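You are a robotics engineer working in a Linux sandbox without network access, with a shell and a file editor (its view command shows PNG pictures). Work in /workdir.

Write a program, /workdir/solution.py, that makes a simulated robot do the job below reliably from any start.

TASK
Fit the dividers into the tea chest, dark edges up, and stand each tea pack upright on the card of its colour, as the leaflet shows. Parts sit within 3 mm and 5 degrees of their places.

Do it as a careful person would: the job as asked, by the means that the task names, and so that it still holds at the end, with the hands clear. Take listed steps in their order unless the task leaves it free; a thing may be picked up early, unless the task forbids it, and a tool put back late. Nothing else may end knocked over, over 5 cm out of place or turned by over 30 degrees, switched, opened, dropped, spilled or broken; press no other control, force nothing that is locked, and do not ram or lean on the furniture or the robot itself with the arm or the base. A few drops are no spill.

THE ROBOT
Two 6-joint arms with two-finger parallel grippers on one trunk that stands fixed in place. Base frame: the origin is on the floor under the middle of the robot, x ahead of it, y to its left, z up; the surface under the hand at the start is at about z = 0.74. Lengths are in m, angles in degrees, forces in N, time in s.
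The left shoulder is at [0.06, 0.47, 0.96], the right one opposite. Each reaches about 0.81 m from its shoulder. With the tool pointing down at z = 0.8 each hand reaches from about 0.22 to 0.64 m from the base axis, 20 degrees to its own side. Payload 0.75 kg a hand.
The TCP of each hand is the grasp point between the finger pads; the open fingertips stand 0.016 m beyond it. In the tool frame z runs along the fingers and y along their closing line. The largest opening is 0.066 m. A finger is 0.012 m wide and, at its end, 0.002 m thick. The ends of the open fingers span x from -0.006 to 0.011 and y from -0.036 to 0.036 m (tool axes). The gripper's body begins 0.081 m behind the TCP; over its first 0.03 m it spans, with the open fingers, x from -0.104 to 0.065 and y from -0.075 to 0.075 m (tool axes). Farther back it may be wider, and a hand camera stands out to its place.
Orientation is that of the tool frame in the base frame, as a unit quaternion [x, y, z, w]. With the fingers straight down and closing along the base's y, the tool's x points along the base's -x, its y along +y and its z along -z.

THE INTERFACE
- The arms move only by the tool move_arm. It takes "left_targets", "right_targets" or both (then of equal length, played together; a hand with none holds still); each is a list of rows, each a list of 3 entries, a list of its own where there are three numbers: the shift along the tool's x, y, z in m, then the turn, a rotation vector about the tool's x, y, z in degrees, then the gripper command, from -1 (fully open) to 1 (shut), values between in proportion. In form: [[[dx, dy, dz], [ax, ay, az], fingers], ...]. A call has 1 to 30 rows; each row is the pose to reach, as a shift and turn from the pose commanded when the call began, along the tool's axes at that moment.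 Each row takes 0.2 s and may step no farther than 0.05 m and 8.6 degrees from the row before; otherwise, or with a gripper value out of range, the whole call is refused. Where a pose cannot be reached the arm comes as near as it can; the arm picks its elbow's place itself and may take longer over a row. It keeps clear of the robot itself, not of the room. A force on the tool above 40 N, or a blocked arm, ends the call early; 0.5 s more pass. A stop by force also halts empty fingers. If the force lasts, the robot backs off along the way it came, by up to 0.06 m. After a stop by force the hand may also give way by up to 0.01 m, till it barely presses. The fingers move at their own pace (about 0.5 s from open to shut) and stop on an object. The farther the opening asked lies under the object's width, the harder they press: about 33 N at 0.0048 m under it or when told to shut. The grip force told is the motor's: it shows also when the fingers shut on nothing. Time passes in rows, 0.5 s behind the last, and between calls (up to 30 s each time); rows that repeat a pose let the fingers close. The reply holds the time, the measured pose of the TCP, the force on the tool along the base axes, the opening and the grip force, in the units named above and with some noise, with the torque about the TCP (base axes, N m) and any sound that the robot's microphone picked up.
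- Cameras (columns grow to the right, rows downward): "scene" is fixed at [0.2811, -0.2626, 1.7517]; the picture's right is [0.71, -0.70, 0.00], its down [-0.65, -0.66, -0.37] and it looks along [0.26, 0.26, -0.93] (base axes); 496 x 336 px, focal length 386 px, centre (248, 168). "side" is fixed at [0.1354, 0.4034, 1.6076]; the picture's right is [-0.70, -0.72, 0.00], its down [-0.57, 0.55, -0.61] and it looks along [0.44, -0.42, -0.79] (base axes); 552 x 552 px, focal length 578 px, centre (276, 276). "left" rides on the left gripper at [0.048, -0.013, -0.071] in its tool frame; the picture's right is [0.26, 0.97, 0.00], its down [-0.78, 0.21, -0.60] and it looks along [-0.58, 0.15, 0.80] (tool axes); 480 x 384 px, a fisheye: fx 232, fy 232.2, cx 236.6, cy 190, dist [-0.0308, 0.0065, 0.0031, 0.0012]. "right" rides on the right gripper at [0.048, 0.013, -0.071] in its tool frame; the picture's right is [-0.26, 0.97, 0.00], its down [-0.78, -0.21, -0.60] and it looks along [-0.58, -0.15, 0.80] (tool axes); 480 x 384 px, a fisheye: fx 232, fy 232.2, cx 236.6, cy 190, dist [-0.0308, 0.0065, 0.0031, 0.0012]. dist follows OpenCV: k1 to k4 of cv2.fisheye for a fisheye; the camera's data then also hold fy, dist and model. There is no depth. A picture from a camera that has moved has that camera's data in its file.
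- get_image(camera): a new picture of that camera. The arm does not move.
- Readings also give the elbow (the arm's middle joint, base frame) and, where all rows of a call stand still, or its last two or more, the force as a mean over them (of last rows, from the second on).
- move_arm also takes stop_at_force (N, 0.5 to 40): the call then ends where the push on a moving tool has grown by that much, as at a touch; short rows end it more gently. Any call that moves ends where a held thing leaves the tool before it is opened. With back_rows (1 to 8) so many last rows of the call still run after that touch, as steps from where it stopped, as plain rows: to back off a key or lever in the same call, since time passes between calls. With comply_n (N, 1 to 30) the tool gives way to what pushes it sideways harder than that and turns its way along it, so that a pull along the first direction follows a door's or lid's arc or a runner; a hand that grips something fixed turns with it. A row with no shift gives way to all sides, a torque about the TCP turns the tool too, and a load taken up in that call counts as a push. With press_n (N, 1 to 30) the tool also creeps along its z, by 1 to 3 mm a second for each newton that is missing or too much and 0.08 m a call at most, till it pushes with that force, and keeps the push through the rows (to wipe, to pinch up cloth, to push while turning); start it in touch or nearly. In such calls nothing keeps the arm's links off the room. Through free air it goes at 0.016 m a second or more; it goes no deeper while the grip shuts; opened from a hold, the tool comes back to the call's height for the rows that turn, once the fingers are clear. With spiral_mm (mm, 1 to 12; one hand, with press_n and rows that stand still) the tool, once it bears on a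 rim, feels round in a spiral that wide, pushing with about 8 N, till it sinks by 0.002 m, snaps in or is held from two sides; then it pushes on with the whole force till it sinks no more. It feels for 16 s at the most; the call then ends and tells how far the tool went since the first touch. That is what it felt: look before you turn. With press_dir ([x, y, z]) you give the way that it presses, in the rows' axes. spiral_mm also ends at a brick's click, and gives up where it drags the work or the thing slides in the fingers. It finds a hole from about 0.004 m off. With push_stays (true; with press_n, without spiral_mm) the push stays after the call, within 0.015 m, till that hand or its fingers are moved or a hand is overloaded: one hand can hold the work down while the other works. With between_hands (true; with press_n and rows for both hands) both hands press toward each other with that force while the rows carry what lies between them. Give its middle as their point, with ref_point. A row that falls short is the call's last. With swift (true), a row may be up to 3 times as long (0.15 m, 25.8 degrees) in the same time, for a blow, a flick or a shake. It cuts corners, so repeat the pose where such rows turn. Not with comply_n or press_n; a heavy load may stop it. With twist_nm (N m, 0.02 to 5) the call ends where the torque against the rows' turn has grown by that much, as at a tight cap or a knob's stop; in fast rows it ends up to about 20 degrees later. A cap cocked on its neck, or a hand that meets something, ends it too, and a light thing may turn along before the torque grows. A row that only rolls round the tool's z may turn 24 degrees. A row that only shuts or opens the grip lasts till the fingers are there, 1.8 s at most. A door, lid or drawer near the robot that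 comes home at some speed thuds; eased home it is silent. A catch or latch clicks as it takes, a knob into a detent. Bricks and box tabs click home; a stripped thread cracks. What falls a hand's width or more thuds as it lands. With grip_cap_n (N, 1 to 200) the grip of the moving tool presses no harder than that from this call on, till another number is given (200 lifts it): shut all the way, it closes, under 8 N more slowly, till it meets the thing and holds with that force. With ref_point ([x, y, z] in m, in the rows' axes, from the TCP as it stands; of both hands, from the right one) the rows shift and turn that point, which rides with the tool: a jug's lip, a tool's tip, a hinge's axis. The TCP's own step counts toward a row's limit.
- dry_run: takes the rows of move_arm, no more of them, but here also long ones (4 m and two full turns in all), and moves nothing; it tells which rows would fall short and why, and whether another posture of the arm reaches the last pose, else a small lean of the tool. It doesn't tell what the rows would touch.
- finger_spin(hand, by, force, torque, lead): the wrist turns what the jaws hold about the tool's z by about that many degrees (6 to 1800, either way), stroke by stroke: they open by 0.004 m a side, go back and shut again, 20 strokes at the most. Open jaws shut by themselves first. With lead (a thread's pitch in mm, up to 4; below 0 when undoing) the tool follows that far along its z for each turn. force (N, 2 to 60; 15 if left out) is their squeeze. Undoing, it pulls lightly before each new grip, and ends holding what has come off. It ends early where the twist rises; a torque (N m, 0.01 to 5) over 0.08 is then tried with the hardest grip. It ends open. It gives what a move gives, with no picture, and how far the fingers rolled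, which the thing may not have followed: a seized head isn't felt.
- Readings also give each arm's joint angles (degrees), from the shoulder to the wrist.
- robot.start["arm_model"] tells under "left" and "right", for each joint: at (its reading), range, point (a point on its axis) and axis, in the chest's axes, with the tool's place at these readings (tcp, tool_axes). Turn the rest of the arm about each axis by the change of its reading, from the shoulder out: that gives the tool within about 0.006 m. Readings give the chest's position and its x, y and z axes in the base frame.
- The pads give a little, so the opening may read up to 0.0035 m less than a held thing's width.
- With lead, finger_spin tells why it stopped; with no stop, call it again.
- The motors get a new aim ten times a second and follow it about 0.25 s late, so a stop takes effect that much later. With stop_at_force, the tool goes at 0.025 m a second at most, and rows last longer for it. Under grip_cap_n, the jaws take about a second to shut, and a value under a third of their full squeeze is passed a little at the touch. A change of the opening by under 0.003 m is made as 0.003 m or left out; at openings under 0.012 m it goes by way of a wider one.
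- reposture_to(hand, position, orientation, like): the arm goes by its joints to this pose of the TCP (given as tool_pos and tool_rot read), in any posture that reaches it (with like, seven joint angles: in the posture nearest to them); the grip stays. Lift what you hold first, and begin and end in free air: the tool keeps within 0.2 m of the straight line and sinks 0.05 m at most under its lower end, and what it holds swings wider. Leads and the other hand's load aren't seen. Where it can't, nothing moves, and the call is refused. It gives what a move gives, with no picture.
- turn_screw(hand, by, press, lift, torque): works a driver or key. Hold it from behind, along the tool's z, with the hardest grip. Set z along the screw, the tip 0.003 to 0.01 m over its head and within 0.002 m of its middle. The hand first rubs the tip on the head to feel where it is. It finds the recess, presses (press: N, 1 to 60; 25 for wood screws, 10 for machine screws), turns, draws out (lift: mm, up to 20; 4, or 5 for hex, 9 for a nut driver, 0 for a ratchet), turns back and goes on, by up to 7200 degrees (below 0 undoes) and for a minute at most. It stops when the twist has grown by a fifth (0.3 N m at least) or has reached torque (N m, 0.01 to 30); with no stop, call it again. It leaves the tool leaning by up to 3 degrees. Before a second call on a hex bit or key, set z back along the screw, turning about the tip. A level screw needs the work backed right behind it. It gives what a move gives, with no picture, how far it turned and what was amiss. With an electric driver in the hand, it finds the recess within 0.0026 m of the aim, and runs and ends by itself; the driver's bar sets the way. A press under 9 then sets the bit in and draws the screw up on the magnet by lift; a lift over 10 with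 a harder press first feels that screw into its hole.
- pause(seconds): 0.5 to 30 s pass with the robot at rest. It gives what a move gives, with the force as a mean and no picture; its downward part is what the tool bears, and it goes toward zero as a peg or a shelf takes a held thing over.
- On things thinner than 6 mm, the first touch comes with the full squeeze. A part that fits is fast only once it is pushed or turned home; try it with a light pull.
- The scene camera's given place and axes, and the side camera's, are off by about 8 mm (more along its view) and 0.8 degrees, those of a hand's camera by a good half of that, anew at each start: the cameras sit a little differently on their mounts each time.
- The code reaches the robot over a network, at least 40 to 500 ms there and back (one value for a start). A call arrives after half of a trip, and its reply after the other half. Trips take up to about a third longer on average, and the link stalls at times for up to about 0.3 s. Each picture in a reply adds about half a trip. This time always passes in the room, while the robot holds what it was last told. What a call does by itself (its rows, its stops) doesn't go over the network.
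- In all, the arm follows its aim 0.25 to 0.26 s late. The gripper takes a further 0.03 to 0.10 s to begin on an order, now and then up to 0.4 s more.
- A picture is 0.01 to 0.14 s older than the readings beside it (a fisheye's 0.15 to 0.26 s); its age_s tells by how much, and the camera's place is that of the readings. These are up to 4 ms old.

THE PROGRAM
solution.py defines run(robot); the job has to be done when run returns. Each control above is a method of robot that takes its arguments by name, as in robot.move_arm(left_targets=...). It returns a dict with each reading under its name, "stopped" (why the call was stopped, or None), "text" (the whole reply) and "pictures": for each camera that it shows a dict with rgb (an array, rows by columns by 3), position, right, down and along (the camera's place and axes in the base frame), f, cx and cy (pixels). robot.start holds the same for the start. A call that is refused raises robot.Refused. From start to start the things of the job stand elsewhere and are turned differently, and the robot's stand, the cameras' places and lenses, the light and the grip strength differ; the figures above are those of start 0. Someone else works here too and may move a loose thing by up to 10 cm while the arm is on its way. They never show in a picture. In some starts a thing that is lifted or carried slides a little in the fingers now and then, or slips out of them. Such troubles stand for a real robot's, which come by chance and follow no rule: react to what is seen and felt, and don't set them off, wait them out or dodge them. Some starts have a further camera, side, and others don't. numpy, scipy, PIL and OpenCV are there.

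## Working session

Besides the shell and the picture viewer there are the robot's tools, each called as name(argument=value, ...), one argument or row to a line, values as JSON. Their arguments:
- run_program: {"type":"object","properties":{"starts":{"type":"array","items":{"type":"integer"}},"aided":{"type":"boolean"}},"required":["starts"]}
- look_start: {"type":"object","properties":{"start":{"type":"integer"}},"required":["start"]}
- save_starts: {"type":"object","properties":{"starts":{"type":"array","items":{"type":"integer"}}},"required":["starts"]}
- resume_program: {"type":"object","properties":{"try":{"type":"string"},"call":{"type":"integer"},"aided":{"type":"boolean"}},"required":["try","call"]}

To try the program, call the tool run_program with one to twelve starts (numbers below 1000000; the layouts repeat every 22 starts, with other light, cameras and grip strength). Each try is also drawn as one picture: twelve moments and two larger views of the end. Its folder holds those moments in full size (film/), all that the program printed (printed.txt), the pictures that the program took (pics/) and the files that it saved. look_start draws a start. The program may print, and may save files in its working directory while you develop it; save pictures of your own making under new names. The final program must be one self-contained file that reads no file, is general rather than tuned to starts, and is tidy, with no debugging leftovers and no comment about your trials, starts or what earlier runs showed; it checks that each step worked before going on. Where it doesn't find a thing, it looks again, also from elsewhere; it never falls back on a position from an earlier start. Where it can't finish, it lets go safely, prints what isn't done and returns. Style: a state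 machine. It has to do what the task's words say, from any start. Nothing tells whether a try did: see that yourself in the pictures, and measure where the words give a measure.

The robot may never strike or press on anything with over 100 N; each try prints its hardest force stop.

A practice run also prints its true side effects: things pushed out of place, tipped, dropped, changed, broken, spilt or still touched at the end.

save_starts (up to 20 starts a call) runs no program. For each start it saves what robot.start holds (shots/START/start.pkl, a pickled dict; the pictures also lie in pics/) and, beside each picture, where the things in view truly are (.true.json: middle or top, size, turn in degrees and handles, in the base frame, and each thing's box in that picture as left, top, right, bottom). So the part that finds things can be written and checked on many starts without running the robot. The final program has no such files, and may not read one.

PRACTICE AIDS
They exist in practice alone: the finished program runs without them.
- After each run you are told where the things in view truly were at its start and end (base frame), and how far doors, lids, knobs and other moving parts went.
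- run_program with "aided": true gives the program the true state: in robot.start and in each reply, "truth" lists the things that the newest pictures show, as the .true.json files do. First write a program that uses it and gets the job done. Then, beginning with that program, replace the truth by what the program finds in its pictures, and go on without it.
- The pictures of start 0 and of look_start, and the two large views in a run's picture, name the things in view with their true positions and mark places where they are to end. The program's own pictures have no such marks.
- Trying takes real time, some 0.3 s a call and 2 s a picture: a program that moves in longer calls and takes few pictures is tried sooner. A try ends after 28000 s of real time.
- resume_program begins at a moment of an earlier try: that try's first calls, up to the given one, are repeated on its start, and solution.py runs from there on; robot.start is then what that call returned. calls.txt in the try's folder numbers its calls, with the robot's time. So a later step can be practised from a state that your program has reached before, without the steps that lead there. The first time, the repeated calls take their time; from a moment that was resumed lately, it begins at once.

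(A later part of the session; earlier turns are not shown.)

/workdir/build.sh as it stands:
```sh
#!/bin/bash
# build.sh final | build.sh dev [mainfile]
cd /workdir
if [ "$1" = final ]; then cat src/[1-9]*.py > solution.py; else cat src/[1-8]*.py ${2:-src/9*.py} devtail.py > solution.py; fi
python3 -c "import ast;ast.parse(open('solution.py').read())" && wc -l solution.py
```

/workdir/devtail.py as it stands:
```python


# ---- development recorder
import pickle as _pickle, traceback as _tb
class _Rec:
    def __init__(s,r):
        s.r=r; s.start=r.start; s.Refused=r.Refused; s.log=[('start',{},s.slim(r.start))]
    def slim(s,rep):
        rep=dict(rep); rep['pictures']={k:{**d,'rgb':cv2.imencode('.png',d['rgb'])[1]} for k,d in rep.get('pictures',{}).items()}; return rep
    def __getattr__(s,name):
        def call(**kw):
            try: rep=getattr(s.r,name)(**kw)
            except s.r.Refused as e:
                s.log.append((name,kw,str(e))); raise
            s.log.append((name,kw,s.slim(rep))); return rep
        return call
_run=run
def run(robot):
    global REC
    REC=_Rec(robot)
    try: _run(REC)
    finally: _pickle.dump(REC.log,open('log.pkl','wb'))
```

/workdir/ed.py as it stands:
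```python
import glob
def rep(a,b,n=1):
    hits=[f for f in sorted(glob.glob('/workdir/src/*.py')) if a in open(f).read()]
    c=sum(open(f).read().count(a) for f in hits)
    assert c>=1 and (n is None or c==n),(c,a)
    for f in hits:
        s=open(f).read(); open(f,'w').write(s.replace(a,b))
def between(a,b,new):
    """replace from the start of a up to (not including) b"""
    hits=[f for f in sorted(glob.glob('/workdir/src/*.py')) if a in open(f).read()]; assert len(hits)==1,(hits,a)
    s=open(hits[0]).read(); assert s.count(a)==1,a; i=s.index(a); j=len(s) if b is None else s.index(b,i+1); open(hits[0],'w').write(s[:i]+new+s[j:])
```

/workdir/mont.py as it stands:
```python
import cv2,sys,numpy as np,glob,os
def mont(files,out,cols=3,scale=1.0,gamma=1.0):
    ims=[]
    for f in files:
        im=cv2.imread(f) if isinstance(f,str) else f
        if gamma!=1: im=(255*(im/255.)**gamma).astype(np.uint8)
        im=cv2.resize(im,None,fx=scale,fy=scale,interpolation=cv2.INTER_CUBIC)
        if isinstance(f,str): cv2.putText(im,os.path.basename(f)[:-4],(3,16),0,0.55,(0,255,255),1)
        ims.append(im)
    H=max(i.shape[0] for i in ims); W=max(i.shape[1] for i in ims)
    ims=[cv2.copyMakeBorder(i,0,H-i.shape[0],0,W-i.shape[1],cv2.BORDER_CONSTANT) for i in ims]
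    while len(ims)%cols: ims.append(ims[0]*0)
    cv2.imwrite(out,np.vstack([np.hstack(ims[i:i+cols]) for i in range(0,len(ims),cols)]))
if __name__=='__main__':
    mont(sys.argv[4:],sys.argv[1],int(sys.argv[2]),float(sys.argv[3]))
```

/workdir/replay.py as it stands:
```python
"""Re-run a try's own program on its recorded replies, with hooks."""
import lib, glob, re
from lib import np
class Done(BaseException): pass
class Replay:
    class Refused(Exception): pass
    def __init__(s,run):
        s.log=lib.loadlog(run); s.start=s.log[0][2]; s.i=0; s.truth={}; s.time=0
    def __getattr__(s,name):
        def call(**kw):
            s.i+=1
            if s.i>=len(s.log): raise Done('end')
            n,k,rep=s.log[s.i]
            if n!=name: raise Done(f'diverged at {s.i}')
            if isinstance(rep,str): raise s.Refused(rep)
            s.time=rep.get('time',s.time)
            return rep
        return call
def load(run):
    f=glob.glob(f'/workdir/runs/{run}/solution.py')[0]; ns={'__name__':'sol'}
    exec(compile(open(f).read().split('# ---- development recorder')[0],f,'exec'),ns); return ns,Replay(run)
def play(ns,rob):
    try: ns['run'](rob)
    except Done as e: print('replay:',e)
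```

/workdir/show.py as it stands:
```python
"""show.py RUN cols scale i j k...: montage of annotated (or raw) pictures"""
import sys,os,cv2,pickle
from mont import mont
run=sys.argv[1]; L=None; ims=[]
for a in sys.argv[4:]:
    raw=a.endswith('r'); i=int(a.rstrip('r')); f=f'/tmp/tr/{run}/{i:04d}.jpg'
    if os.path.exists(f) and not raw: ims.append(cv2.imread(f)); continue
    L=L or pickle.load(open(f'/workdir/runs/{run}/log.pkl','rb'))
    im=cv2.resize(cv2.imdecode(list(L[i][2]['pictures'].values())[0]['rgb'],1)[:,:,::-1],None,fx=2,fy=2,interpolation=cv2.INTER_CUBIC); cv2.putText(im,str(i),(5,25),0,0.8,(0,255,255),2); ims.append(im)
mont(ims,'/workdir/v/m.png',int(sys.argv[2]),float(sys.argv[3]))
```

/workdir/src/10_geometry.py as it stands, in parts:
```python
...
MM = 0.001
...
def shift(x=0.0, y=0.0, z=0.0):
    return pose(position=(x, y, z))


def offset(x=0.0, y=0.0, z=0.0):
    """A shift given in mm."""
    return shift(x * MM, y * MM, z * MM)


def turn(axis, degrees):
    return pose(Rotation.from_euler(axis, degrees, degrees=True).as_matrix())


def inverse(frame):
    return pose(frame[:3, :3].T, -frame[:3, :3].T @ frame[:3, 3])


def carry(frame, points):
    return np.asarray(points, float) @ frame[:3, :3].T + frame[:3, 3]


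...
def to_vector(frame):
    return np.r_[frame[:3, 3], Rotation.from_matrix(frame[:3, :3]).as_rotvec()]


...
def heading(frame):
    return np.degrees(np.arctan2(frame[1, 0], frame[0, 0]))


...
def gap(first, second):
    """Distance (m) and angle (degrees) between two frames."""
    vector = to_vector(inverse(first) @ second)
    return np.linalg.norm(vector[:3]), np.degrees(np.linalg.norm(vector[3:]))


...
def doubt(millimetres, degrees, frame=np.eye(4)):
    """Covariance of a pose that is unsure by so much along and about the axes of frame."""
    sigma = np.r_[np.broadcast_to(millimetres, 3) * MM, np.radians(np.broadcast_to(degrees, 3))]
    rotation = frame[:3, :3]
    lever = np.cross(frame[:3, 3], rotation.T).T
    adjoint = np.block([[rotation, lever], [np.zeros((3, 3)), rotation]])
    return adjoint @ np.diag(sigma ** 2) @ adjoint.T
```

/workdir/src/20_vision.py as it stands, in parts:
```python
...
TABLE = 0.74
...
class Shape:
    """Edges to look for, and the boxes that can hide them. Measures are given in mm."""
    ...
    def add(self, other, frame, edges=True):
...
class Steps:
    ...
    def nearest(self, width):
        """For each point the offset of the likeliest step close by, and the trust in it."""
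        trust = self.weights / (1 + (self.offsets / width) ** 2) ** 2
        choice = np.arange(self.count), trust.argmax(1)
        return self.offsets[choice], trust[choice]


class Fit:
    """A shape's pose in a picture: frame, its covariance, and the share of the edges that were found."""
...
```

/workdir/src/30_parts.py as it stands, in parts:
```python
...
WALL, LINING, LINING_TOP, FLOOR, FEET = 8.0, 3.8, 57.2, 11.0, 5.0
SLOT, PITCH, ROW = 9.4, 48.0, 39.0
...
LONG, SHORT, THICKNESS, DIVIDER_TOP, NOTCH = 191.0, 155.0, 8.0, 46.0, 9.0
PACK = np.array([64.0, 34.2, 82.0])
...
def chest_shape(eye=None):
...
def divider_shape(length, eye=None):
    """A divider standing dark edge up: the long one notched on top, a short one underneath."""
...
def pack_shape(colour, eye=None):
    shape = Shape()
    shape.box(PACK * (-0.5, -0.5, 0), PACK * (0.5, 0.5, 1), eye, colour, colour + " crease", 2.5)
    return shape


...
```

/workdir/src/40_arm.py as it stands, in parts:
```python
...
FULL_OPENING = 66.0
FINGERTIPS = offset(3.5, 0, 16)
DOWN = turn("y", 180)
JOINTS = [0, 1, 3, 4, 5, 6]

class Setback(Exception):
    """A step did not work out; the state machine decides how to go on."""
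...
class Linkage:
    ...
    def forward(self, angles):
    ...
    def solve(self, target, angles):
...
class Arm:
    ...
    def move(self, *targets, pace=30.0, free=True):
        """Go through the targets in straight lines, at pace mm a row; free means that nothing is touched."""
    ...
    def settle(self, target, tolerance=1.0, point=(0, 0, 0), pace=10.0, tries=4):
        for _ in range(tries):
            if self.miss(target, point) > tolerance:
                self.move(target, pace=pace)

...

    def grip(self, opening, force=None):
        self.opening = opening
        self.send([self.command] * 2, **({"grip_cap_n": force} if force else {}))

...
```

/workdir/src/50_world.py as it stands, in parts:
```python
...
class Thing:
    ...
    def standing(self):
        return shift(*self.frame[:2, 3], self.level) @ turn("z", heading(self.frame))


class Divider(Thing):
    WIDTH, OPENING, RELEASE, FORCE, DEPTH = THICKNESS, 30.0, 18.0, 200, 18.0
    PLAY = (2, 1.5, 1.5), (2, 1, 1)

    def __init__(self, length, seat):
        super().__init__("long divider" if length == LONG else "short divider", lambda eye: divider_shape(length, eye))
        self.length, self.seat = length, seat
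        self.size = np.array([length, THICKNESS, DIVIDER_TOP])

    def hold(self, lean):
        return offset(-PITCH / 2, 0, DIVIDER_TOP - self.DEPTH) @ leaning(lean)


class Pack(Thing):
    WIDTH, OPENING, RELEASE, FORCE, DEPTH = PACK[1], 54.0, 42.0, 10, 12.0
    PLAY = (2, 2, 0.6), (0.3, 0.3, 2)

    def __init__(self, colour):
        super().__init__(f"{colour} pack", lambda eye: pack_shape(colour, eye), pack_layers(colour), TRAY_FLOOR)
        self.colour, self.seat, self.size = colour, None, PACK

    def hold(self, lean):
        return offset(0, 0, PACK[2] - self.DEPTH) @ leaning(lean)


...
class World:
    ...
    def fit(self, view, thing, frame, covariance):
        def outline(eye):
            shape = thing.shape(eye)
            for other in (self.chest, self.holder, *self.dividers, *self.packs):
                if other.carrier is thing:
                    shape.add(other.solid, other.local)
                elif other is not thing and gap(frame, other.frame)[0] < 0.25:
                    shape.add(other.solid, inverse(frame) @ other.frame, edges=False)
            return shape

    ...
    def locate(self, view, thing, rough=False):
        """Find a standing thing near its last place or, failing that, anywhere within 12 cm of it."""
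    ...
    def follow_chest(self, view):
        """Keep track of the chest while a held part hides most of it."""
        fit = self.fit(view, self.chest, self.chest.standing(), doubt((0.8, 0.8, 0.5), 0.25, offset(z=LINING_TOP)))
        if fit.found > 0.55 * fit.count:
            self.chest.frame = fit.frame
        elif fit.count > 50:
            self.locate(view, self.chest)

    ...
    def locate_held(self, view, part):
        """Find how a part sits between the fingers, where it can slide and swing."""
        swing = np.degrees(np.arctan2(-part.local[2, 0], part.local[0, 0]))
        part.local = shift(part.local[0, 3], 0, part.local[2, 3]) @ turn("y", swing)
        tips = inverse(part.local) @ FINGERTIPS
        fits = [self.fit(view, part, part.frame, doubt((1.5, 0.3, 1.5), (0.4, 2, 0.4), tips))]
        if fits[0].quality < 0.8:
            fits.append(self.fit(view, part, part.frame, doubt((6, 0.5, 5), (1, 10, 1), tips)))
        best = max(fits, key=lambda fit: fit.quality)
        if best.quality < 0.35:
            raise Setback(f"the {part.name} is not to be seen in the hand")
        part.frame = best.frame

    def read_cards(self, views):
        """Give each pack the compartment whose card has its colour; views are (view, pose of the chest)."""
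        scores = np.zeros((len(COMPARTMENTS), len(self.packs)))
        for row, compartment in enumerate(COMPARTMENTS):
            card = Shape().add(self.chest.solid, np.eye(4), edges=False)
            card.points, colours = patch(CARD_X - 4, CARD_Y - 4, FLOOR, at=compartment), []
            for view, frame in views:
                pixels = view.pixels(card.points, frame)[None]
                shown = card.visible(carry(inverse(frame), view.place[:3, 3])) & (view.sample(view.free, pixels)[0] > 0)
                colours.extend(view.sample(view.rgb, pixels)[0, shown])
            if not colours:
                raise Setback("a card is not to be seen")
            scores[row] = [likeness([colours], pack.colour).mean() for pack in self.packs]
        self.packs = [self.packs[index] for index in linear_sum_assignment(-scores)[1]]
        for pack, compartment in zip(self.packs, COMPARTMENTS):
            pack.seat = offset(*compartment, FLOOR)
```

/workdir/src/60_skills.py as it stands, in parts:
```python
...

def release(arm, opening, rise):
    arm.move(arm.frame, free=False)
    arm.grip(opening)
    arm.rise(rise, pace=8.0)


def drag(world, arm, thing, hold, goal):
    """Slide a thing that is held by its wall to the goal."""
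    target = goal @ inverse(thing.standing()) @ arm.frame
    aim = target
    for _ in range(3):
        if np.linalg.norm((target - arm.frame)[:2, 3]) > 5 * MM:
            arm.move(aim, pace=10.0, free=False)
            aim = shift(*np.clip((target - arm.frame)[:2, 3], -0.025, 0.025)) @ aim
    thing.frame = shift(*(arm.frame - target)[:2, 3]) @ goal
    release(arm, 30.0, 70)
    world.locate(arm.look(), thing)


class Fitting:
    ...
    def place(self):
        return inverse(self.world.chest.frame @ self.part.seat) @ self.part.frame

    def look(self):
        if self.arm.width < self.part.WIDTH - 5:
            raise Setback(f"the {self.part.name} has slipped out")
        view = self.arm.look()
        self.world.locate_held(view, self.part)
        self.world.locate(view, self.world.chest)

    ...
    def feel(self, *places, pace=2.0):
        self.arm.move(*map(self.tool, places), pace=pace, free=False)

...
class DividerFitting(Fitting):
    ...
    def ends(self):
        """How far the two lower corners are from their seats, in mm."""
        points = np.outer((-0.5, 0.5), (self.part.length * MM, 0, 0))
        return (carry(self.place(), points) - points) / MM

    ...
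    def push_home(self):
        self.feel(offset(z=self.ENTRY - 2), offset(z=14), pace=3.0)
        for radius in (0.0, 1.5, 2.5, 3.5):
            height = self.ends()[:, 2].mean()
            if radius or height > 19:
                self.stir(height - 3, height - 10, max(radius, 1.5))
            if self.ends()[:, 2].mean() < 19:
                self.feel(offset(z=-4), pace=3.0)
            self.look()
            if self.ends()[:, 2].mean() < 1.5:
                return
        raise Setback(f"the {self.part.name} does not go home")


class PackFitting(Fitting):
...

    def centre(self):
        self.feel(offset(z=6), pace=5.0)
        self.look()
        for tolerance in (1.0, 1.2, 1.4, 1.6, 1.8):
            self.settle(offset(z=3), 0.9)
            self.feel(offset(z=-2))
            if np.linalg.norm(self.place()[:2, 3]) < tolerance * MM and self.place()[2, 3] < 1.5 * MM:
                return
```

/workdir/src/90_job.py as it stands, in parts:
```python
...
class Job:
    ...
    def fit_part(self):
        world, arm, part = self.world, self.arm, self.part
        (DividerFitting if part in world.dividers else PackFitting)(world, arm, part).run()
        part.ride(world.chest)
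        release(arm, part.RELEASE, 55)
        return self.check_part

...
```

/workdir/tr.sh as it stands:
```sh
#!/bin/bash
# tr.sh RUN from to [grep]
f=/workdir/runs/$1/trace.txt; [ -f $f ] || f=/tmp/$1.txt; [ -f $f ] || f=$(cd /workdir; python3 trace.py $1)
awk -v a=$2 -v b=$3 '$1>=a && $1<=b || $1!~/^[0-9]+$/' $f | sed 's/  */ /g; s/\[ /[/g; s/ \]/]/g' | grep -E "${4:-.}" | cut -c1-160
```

```bash
cd /workdir && cat > t_c7.py <<'E'
from lib import *
def shp(n,eye=None):
    if 'pack' in n: return pack_shape(n.split()[0],eye)
    return {'chest':chest_shape,'divider holder':holder_shape,'long divider':lambda e:divider_shape(LONG,e),'short divider':lambda e:divider_shape(SHORT,e)}[n](eye)
for run in sys.argv[1:]:
  A0=[d for d in pickle.load(open(f'/tmp/all_{run}.pkl','rb')) if d['name']=='chest' and d['q']>.5]
  L=pickle.load(open(f'runs/{run}/log.pkl','rb'))
  for side in('left','right'):
    D=[d for d in A0 if L[d['i']][1]['camera']==side]; tot=np.zeros(5); v=D[0]['view']; print(run,side,v.focal,v.centre,v.distortion)
    for it in range(3):
        H=np.eye(5)*.01; g=np.zeros(5); Q=[]
        for d in D:
            v=d['view']; v.rgb=v.rgb.astype(np.float32); oth=Shape(); F0=d['frame']
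            for n,F,c,seat in d['others']:
                if 'divider' in n and c=='chest': oth.add(shp(n),seat,False)
                elif gap(F,d['frame'])[0]<.2: oth.add(shp(n),inverse(F0)@F,False)
            f=Fit(v,lambda e:chest_shape(e).add(oth,np.eye(4)),F0,doubt(2,.7,offset(z=57))); s=f.steps; o,t=s.nearest(1.5); Q.append(f.found/f.count)
            px=s.spots-v.centre; r2=(px**2).sum(1)/200**2; rad=(px*s.normal).sum(1)/100
            A=np.c_[rad,rad*r2,s.normal,(px*s.normal)@(1,-1)/100]; E=s.effect; I=np.linalg.inv(E.T@(E*t[:,None])+np.eye(6)*.1); B=A.T@(E*t[:,None])
            H+=A.T@(A*t[:,None])-B@I@B.T; g+=A.T@(t*o)-B@I@(E.T@(t*o))
        x=np.linalg.solve(H,g)*1.3; tot+=x
        for d in D:
            v=d['view']; v.focal=v.focal*(1+(x[0]+x[4]*np.array([1,-1]))/100); v.centre=v.centre+x[2:4]; v.distortion=[v.distortion[0]+x[1]/100/.76,*v.distortion[1:]]
    print('   ',len(D),'%.3f'%np.mean(Q),'f%, k% at 200, cx, cy, aspect',tot,'+-',np.sqrt(np.diag(np.linalg.inv(H)))*.5)
E
python3 t_c7.py 017_start5 017_start0 > /tmp/o1 & python3 t_c7.py 017_start1 017_start2; wait; cat /tmp/o1
```

```text
017_start1 left [232.  232.2] [236.6 190. ] [-0.03  0.01  0.    0.  ]
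    31 0.898 f%, k% at 200, cx, cy, aspect [ 0.4  -0.07  1.03  1.65 -0.02] +- [0.04 0.02 0.24 0.21 0.01]
017_start1 right [232.  232.2] [236.6 190. ] [-0.03  0.01  0.    0.  ]
    44 0.872 f%, k% at 200, cx, cy, aspect [ 0.28 -0.04  1.46  1.56 -0.04] +- [0.08 0.04 0.29 0.3  0.02]
017_start2 left [232.  232.2] [236.6 190. ] [-0.03  0.01  0.    0.  ]
    24 0.898 f%, k% at 200, cx, cy, aspect [ 0.25 -0.09  1.25  0.65 -0.06] +- [0.04 0.02 0.28 0.25 0.01]
017_start2 right [232.  232.2] [236.6 190. ] [-0.03  0.01  0.    0.  ]
    49 0.880 f%, k% at 200, cx, cy, aspect [ 0.51 -0.19 -0.35  1.57 -0.09] +- [0.06 0.03 0.24 0.24 0.01]
017_start5 left [232.  232.2] [236.6 190. ] [-0.03  0.01  0.    0.  ]
    28 0.894 f%, k% at 200, cx, cy, aspect [ 0.33 -0.08  0.91  0.68 -0.04] +- [0.04 0.02 0.27 0.24 0.01]
017_start5 right [232.  232.2] [236.6 190. ] [-0.03  0.01  0.    0.  ]
    51 0.857 f%, k% at 200, cx, cy, aspect [ 0.42 -0.19 -0.08  0.94 -0.03] +- [0.06 0.03 0.24 0.24 0.01]
017_start0 left [232.  232.2] [236.6 190. ] [-0.03  0.01  0.    0.  ]
    25 0.913 f%, k% at 200, cx, cy, aspect [ 0.29 -0.06  0.64  1.68 -0.04] +- [0.04 0.02 0.28 0.25 0.01]
017_start0 right [232.  232.2] [236.6 190. ] [-0.03  0.01  0.    0.  ]
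    45 0.892 f%, k% at 200, cx, cy, aspect [ 0.55 -0.15  0.55  1.59 -0.07] +- [0.07 0.03 0.26 0.26 0.02]
```

```bash
cd /workdir && cat > t_b1.py <<'E'
from lib import *
import replay
def shp(n,eye=None):
    if 'pack' in n: return pack_shape(n.split()[0],eye)
    return {'chest':chest_shape,'divider holder':holder_shape,'long divider':lambda e:divider_shape(LONG,e),'short divider':lambda e:divider_shape(SHORT,e)}[n](eye)
for run in sys.argv[1:]:
    ns,rob=replay.load(run); rec={}; l0=ns['Arm'].look; ns['print']=lambda *a:None
    def look(arm):
        v=l0(arm); rec[rob.i]=(arm.side,arm.angles.copy(),arm.linkage.solve(arm.command,arm.angles)+arm.bias,*arm.linkage.forward(arm.angles)); return v
    ns['Arm'].look=look; replay.play(ns,rob); out=[]
    for d in pickle.load(open(f'/tmp/all_{run}.pkl','rb')):
        if d['name']!='chest' or d['frame'][0,3]>.36 or d['i']<70: continue
        v=d['view']; v.rgb=v.rgb.astype(np.float32); oth=Shape(); F0=d['frame']
        for n,F,c,seat in d['others']:
            if 'divider' in n and c=='chest': oth.add(shp(n),seat,False)
            elif gap(F,d['frame'])[0]<.2: oth.add(shp(n),inverse(F0)@F,False)
        F1=shift(*F0[:2,3],TABLE-.001)@turn('z',heading(F0))
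        f=Fit(v,lambda e:chest_shape(e).add(oth,np.eye(4)),F1,doubt((2,2,1.5),.6,offset(z=57)))
        out.append((d['i'],*rec[d['i']],f.frame,f.covariance,f.found/f.count,f.count))
    pickle.dump(out,open(f'/tmp/b_{run}.pkl','wb'))
E
python3 t_b1.py 017_start5 017_start0 & python3 t_b1.py 017_start1 017_start2; wait
cat > t_b2.py <<'E'
from lib import *
for run in('017_start5','017_start0','017_start1','017_start2'):
    R=[r for r in pickle.load(open(f'/tmp/b_{run}.pkl','rb')) if r[1]=='right' and r[8]>.65]; F0=R[len(R)//2][6]
    # apparent chest change (own frame) = -Ad * J * dq ; dq = true - read
    def rows(r):
        T,J=r[4],r[5]; Rm=F0[:3,:3].T; lin=J[:3]+np.cross(J[3:].T,F0[:3,3]-T[:3,3]).T
        return -np.vstack([Rm@lin,Rm@J[3:]])
    dev=np.array([r[2]-r[3] for r in R]); print(run,'dev sd',dev.std(0)); dev-=dev.mean(0)
    for mode in range(3):
        A=[];b=[]
        for r,dv in zip(R,dev):
            W=np.linalg.cholesky(np.linalg.inv(r[7]+doubt(.2,.05,offset(z=57)))).T; M=rows(r)
            A.append(W@np.hstack([np.eye(6)*np.r_[.01,.01,.01,.1,.1,.1]*5,M*(mode>0),M*dv*(mode>1)])); b.append(W@to_vector(inverse(F0)@r[6]))
        A=np.vstack(A+[np.eye(18)]); b=np.concatenate(b+[np.zeros(18)]); x=np.linalg.lstsq(A,b,rcond=None)[0]
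        print('  ',mode,'rms %.2f'%np.sqrt(np.mean((A@x-b)**2)),x[6:12],x[12:],np.sqrt(np.diag(np.linalg.inv(A.T@A)))[12:] if mode>1 else '')
E
python3 t_b2.py
```

```text
017_start5 dev sd [0.21 0.59 0.53 0.15 0.25 0.23]
   0 rms 1.83 [0. 0. 0. 0. 0. 0.] [0. 0. 0. 0. 0. 0.] 
   1 rms 0.84 [ 0.    0.19 -0.9  -0.02  1.18  0.07] [0. 0. 0. 0. 0. 0.] 
   2 rms 0.83 [ 0.    0.21 -0.89 -0.02  1.18  0.08] [ 0.02  0.01  0.   -0.01 -0.    0.04] [0.02 0.01 0.01 0.05 0.03 0.07]
017_start0 dev sd [0.21 0.64 0.53 0.14 0.31 0.31]
   0 rms 1.74 [0. 0. 0. 0. 0. 0.] [0. 0. 0. 0. 0. 0.] 
   1 rms 0.77 [-0.    0.62 -0.76  0.11  0.88 -0.07] [0. 0. 0. 0. 0. 0.] 
   2 rms 0.73 [-0.    0.5  -0.76  0.12  0.91 -0.07] [ 0.01 -0.   -0.04 -0.09 -0.03 -0.06] [0.02 0.01 0.01 0.06 0.03 0.05]
017_start1 dev sd [0.2  0.63 0.37 0.17 0.18 0.23]
   0 rms 1.47 [0. 0. 0. 0. 0. 0.] [0. 0. 0. 0. 0. 0.] 
   1 rms 0.75 [-0.    0.38 -0.96  0.05  0.93 -0.18] [0. 0. 0. 0. 0. 0.] 
   2 rms 0.75 [-0.    0.36 -0.96  0.05  0.93 -0.19] [-0.01 -0.    0.   -0.01  0.03 -0.01] [0.02 0.01 0.02 0.05 0.04 0.07]
017_start2 dev sd [0.25 0.72 0.41 0.18 0.23 0.27]
   0 rms 1.59 [0. 0. 0. 0. 0. 0.] [0. 0. 0. 0. 0. 0.] 
   1 rms 0.76 [ 0.    0.68 -0.96 -0.01  0.93  0.16] [0. 0. 0. 0. 0. 0.] 
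   2 rms 0.73 [ 0.    0.67 -0.99 -0.04  0.98  0.17] [ 0.03  0.01 -0.03 -0.    0.03  0.04] [0.02 0.01 0.02 0.05 0.03 0.06]
```

```bash
cd /workdir && ./tr.sh 017_start5 128 160 | grep -vE "STATE|chest|holder" | cut -c1-130; python3 show.py 017_start5 3 0.6 129 133 138 ; cp v/m.png v/m1.png;  python3 show.py 017_start2 3 0.6 86 128 136; python3 -c "
import cv2,numpy as np
cv2.imwrite('v/m.png',np.vstack([cv2.imread('v/m1.png'),cv2.imread('v/m.png')]))"
```

```text
 128 move l [468. 299. 792.] err [0.6 0.8 1.2] [0.1 -0.5 0.] w=29.9 F=[0.5, -0.7, 1.6]
 129 fit short divider q=0.76 n=170 d= [0.3 0. 0.] [0.08 -0.17 -0.08]
 130 grip (0.0, 200) w=6.9
 131 move l [468. 300. 864.] err [1.5 0.1 0.9] [0.1 -0.3 0.1] w=6.9 F=[-0.1, -0.1, -1.8]
 131 > run
 132 move l [309. -77. 871.] err [-2.2 -1.3 1.7] [-0. 0.3 -0.4] w=6.9 F=[-1.5, 3.3, 0.2] at [7.5 -1. 68. 4.3 -2.1 99.3]
 133 fit short divider q=0.55 n=94 d= [-0.6 -0. -0.1] [-0.11 0.19 -0.26]
 133 fit short divider q=0.55 n=96 d= [-6. 0. 1.3] [0.38 3.02 0.22]
 133 SEEN [8.5 0. 68. 5.3 -0.6 99.4] [6.9 -0.3 83.7] [0.41 -11.67 -0.2]
 133 > enter_near_slot
 134 move l [308. -78. 841.] err [-1. 2.1 -5.9] [0.3 0.5 0.4] w=6.9 F=[0.3, -0.1, 0.4] at [8.6 2.1 30.6 5.5 3.2 61.3]
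 135 move l [308. -78. 841.] err [-0. -0.8 -0.4] [-0.3 0.2 0.4] w=6.9 F=[-1.2, 2.3, -1.6] at [9.8 -1.3 36. 6.6 -0.1 67.4]
 136 move l [308. -78. 841.] err [-0.1 -0.6 -1.6] [0.1 0.2 -0.1] w=6.9 F=[0.9, -4.3, -1.5] at [9.7 -0.4 34.8 6.5 -0.7 66.2]
 137 FEEL l [297. -78. 841.] err [7.7 4.2 -1.6] [0.2 -0.1 0.8] w=6.9 F=[1.8, 2.7, -1.1] at [6.8 3.9 34.6 3.4 5.8 66.9]
 138 fit short divider q=0.54 n=93 d= [-2.2 0.1 0.6] [0.13 1.16 -0.05]
 138 fit short divider q=0.58 n=93 d= [-4.8 0.1 1.1] [0.41 2.58 0.23]
 138 SEEN [1.7 3.2 38.5 -0.4 6.6 63.4] [0.7 4.9 51.] [0.72 -9.26 1.29]
 139 move l [310. -78. 839.] err [-2.2 0.3 -3.1] [0.2 0.2 -0.1] w=6.9 F=[-0.1, -2.0, 0.1] at [7.6 0.6 33.3 4.4 0.2 64.7]
 140 move l [310. -78. 839.] err [-1.3 -0.1 0.5] [0.1 0.1 0.4] w=6.9 F=[-0.2, 0.5, -1.5] at [8.6 -0.2 36.8 5.3 0.6 68.6]
 141 move l [310. -78. 839.] err [0.7 1.1 -0.4] [0.3 0.2 0.3] w=6.9 F=[0.1, -0.6, -1.8] at [10.5 1.2 36. 7.3 1.8 67.5]
 142 move l [310. -78. 839.] err [-0. 1.7 -3.1] [0.1 0.2 0.1] w=6.9 F=[1.2, -3.8, -1.8] at [9.8 1.8 33.3 6.6 2. 64.7]
 143 FEEL l [299. -78. 839.] err [-0.3 0.5 -0.3] [0. 0.2 0.3] w=6.9 F=[-1.0, 3.9, 0.7] at [-1.5 0.3 36. -4.7 1.1 67.5]
 144 fit short divider q=0.60 n=92 d= [-0.2 0.2 0.1] [0.41 0.04 0.44]
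 144 fit short divider q=0.62 n=92 d= [-1.1 0.3 0.3] [0.59 0.5 0.55]
 144 SEEN [-2.1 -0.2 36.3 -5.1 1.2 66.5] [-3.6 0.5 51.4] [0.1 -11.24 0.52]
 144 > enter_far_slot
 145 FEEL l [308. -79. 831.] err [-1.7 0.1 -0.] [-0. 0.1 0.4] w=6.9 F=[-2.3, 5.0, -0.1] at [-3.3 -0.2 36.2 -3.3 0.9 38.1]
 146 fit short divider q=0.51 n=93 d= [2.4 0.4 -0.1] [0.41 -1.53 0.6]
 146 fit short divider q=0.52 n=93 d= [2.7 0.6 -0.2] [0.64 -1.65 0.64]
 146 SEEN [-1.1 -1.1 34.9 -1.2 -0.2 41.] [-1.1 -0.6 38.] [-0.05 -2.24 0.34]
 146 > push_home
 147 FEEL l [309. -78. 808.] err [-1.4 0.2 -0.6] [0.2 0.3 -0.2] w=6.9 F=[-0.8, 2.2, 0.7] at [-1.6 0.6 13.7 -1.6 0.1 12.9]
 148 FEEL l [309. -78. 790.] err [-0.8 0.4 4.7] [-0. 0.2 -0.] w=6.9 F=[-3.0, 3.2, 4.9] at [-1. 0.3 0.9 -1. 0.2 0.4]
 149 fit short divider q=0.47 n=71 d= [0.5 0.2 -0.] [0.5 -0.81 0.28]
 149 fit short divider q=0.49 n=73 d= [-0.7 0.3 0.6] [0.92 -0.99 0.21]
 149 SEEN [-2.1 0.4 0.5 -2.2 -1.6 2.8] [-2.1 -0.6 1.7] [-0.11 -0.85 -0.73]
 150 FEEL l [311. -78. 785.] err [-1.6 -2.1 8.8] [-0.3 -0.3 -0.4] w=6.9 F=[-0.7, -0.5, 5.8] at [-1.5 -2.1 0.2 -1.5 -3. 0.9]
 151 FEEL l [311. -78. 789.] err [-1.6 -2.1 4.4] [-0.3 -0.4 -0.2] w=6.9 F=[-2.2, 2.1, 7.2] at [-1.4 -2.1 0.1 -1.4 -2.7 1.1]
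 152 fit short divider q=0.43 n=68 d= [0.8 0.2 -0.] [0.67 -0.54 0.19]
 152 fit short divider q=0.50 n=67 d= [-0.6 0.5 0.5] [1.36 -0.16 0.23]
 152 SEEN [-2.6 -0.5 0.6 -2.6 -1.7 1.7] [-2.6 -1.1 1.1] [0.14 -0.41 -0.47]
 153 FEEL l [310. -80. 794.] err [-0.1 0. -0.1] [-0. 0.1 0.] w=6.9 F=[-0.2, 0.1, 2.4]
 154 grip (18.0,) w=17.9
 155 move l [309. -80. 849.] err [-0.2 1.1 -1.8] [0. 0.1 0.1] w=17.9 F=[-0.5, 0.2, -1.1]
 156 grip (66.0,) w=66.0
 157 fit short divider q=0.92 n=163 d= [2.1 -0.4 -0.9] [0.06 -1.3 -0.16]
 157 PRINT short divider [1.1 -0.3 -2.6 1. -0.7 0.9]
 158 move l [408. 300. 865.] err [1.6 -1.1 3.3] [-0.2 -0.6 0.2] w=29.9 F=[0.1, -0.5, -0.1]
 159 fit short divider q=0.84 n=192 d= [1.3 0.1 -1.1] [-0.11 -0.91 -0.12]
 160 move l [409. 299. 822.] err [2.4 -0.4 1.8] [-0. -0.6 0.3] w=29.9 F=[0.2, -1.1, 0.2]
```

View /workdir/v/m.png

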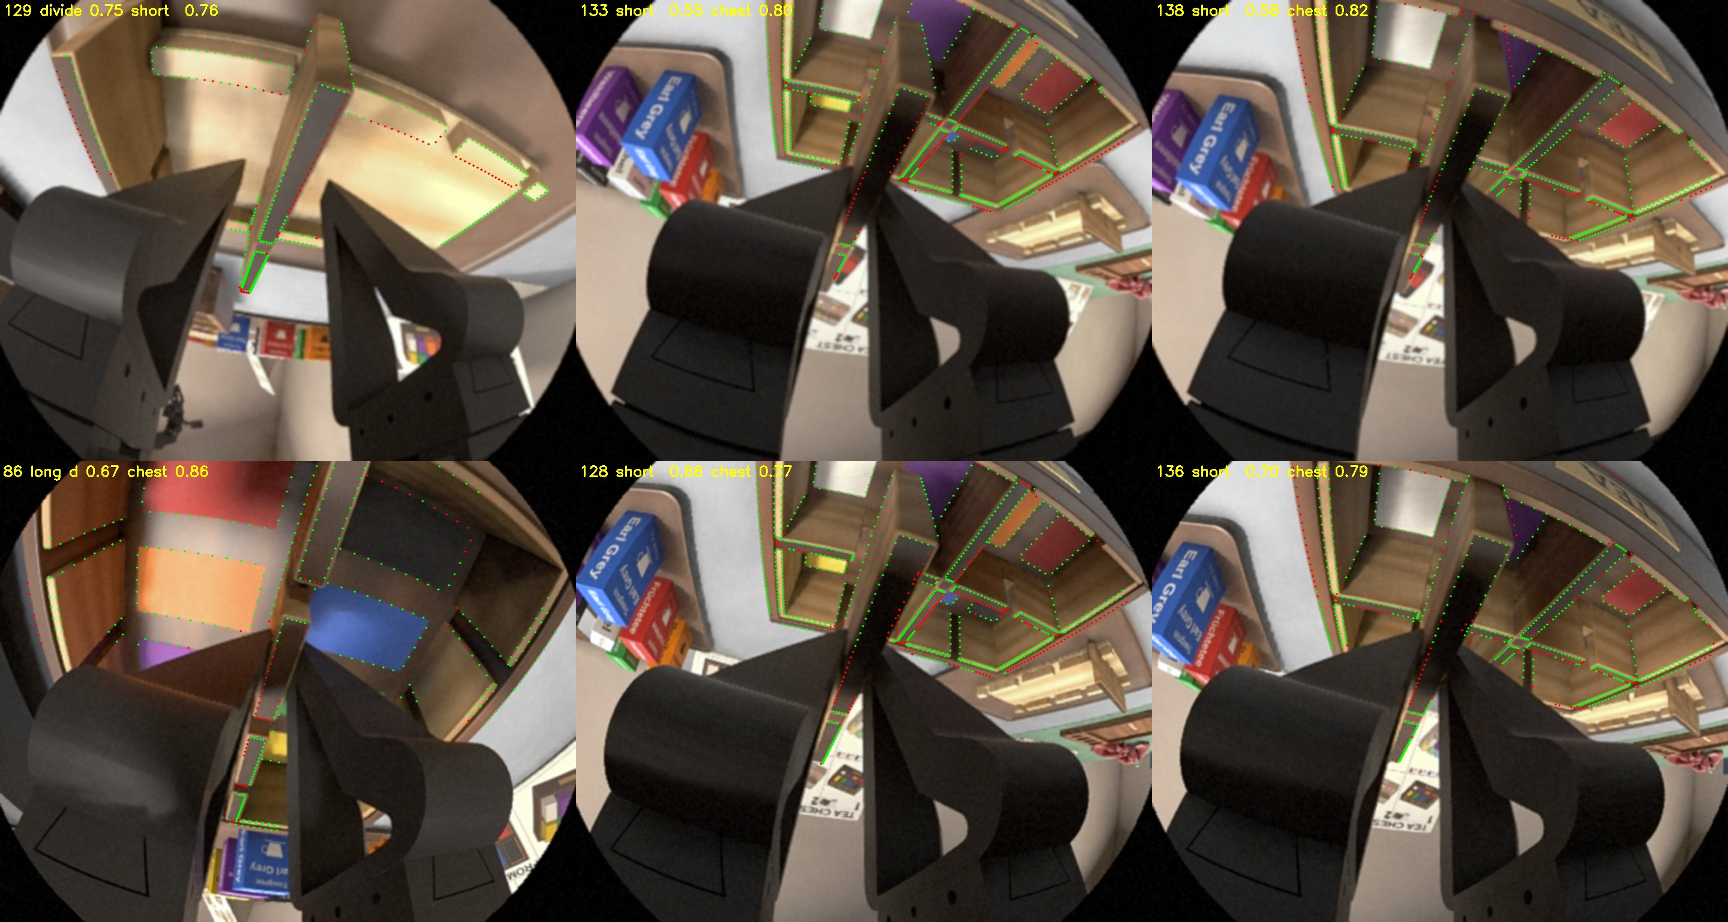

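```bash
cd /workdir && python3 - <<'E'
from ed import *
rep("shape.add(other.solid, other.local)","shape.add(other.solid, other.local, edges=thing is self.holder)")
rep("fit = self.fit(view, self.chest, self.chest.standing(), doubt((0.8, 0.8, 0.5), 0.25, offset(z=LINING_TOP)))\n        if fit.found > 0.55","fit = self.fit(view, self.chest, self.chest.frame, doubt((1, 1, 0.6), (0.15, 0.15, 0.4), offset(z=LINING_TOP)))\n        if fit.found > 0.62")
rep("        self.world.locate_held(view, self.part)\n        self.world.locate(view, self.world.chest)","        self.world.locate_held(view, self.part)\n        self.world.follow_chest(view)")
between("        fits = [self.fit(view, part, part.frame, doubt((1.5, 0.3","    def read_cards",'''        best = self.fit(view, part, part.frame, doubt((0.7, 0.3, 0.7), (0.4, 0.7, 0.4), tips))
        if best.quality < 0.8:
            slid = self.fit(view, part, offset(z=-5) @ part.frame, doubt((5, 0.4, 7), (0.7, 9, 0.7), tips))
            best = slid if slid.quality > best.quality + 0.1 else best
        if best.quality < 0.35:
            raise Setback(f"the {part.name} is not to be seen in the hand")
        part.frame = best.frame

''')
rep("THICKNESS, 30.0, 18.0, 200, 18.0","THICKNESS, 30.0, 18.0, 200, 24.0")
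rep("PACK[1], 54.0, 42.0, 10, 12.0","PACK[1], 54.0, 39.0, 10, 25.0")
rep("PLAY = (2, 1.5, 1.5), (2, 1, 1)","PLAY = (2, 1.5, 1), (2, 0.3, 1)")
between("    def centre(self):",None,'''    def centre(self):
        """Lower the pack till it nearly stands, or till the fingers fill the gap to a neighbour."""
        height = 2.0
        if any(pack.carrier is self.world.chest and gap(pack.seat, self.part.seat)[0] < 1.1 * PITCH * MM
               for pack in self.world.packs):
            height = max(height, PACK[2] - carry(inverse(self.part.local), FINGER_WAIST)[2] / MM)
        self.feel(offset(z=height + 3), pace=5.0)
        for _ in range(3):
            self.look()
            self.settle(offset(z=height), 0.8)
            if np.linalg.norm(self.place()[:2, 3]) < 1.2 * MM:
                return
''')
rep("FINGERTIPS = offset(3.5, 0, 16)\n","FINGERTIPS = offset(3.5, 0, 16)\nFINGER_WAIST = np.array([12.0, 0.0, -2.0]) * MM\n")
rep("def release(arm, opening, rise):\n    arm.move(arm.frame, free=False)\n","def release(arm, opening, rise):\n")
rep("    release(arm, 30.0, 70)","    arm.relax()\n    release(arm, 30.0, 70)")
rep("            if self.ends()[:, 2].mean() < 1.5:\n                return\n","            if self.ends()[:, 2].mean() < 2:\n                return self.arm.relax()\n")
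rep("    def grip(self, opening","    def relax(self):\n        \"\"\"Stop pushing.\"\"\"\n        self.move(self.frame, free=False)\n\n    def grip(self, opening")
rep("release(arm, part.RELEASE, 55)","release(arm, part.RELEASE, 60)")
E
./build.sh dev
```

```text
1262 solution.py
```

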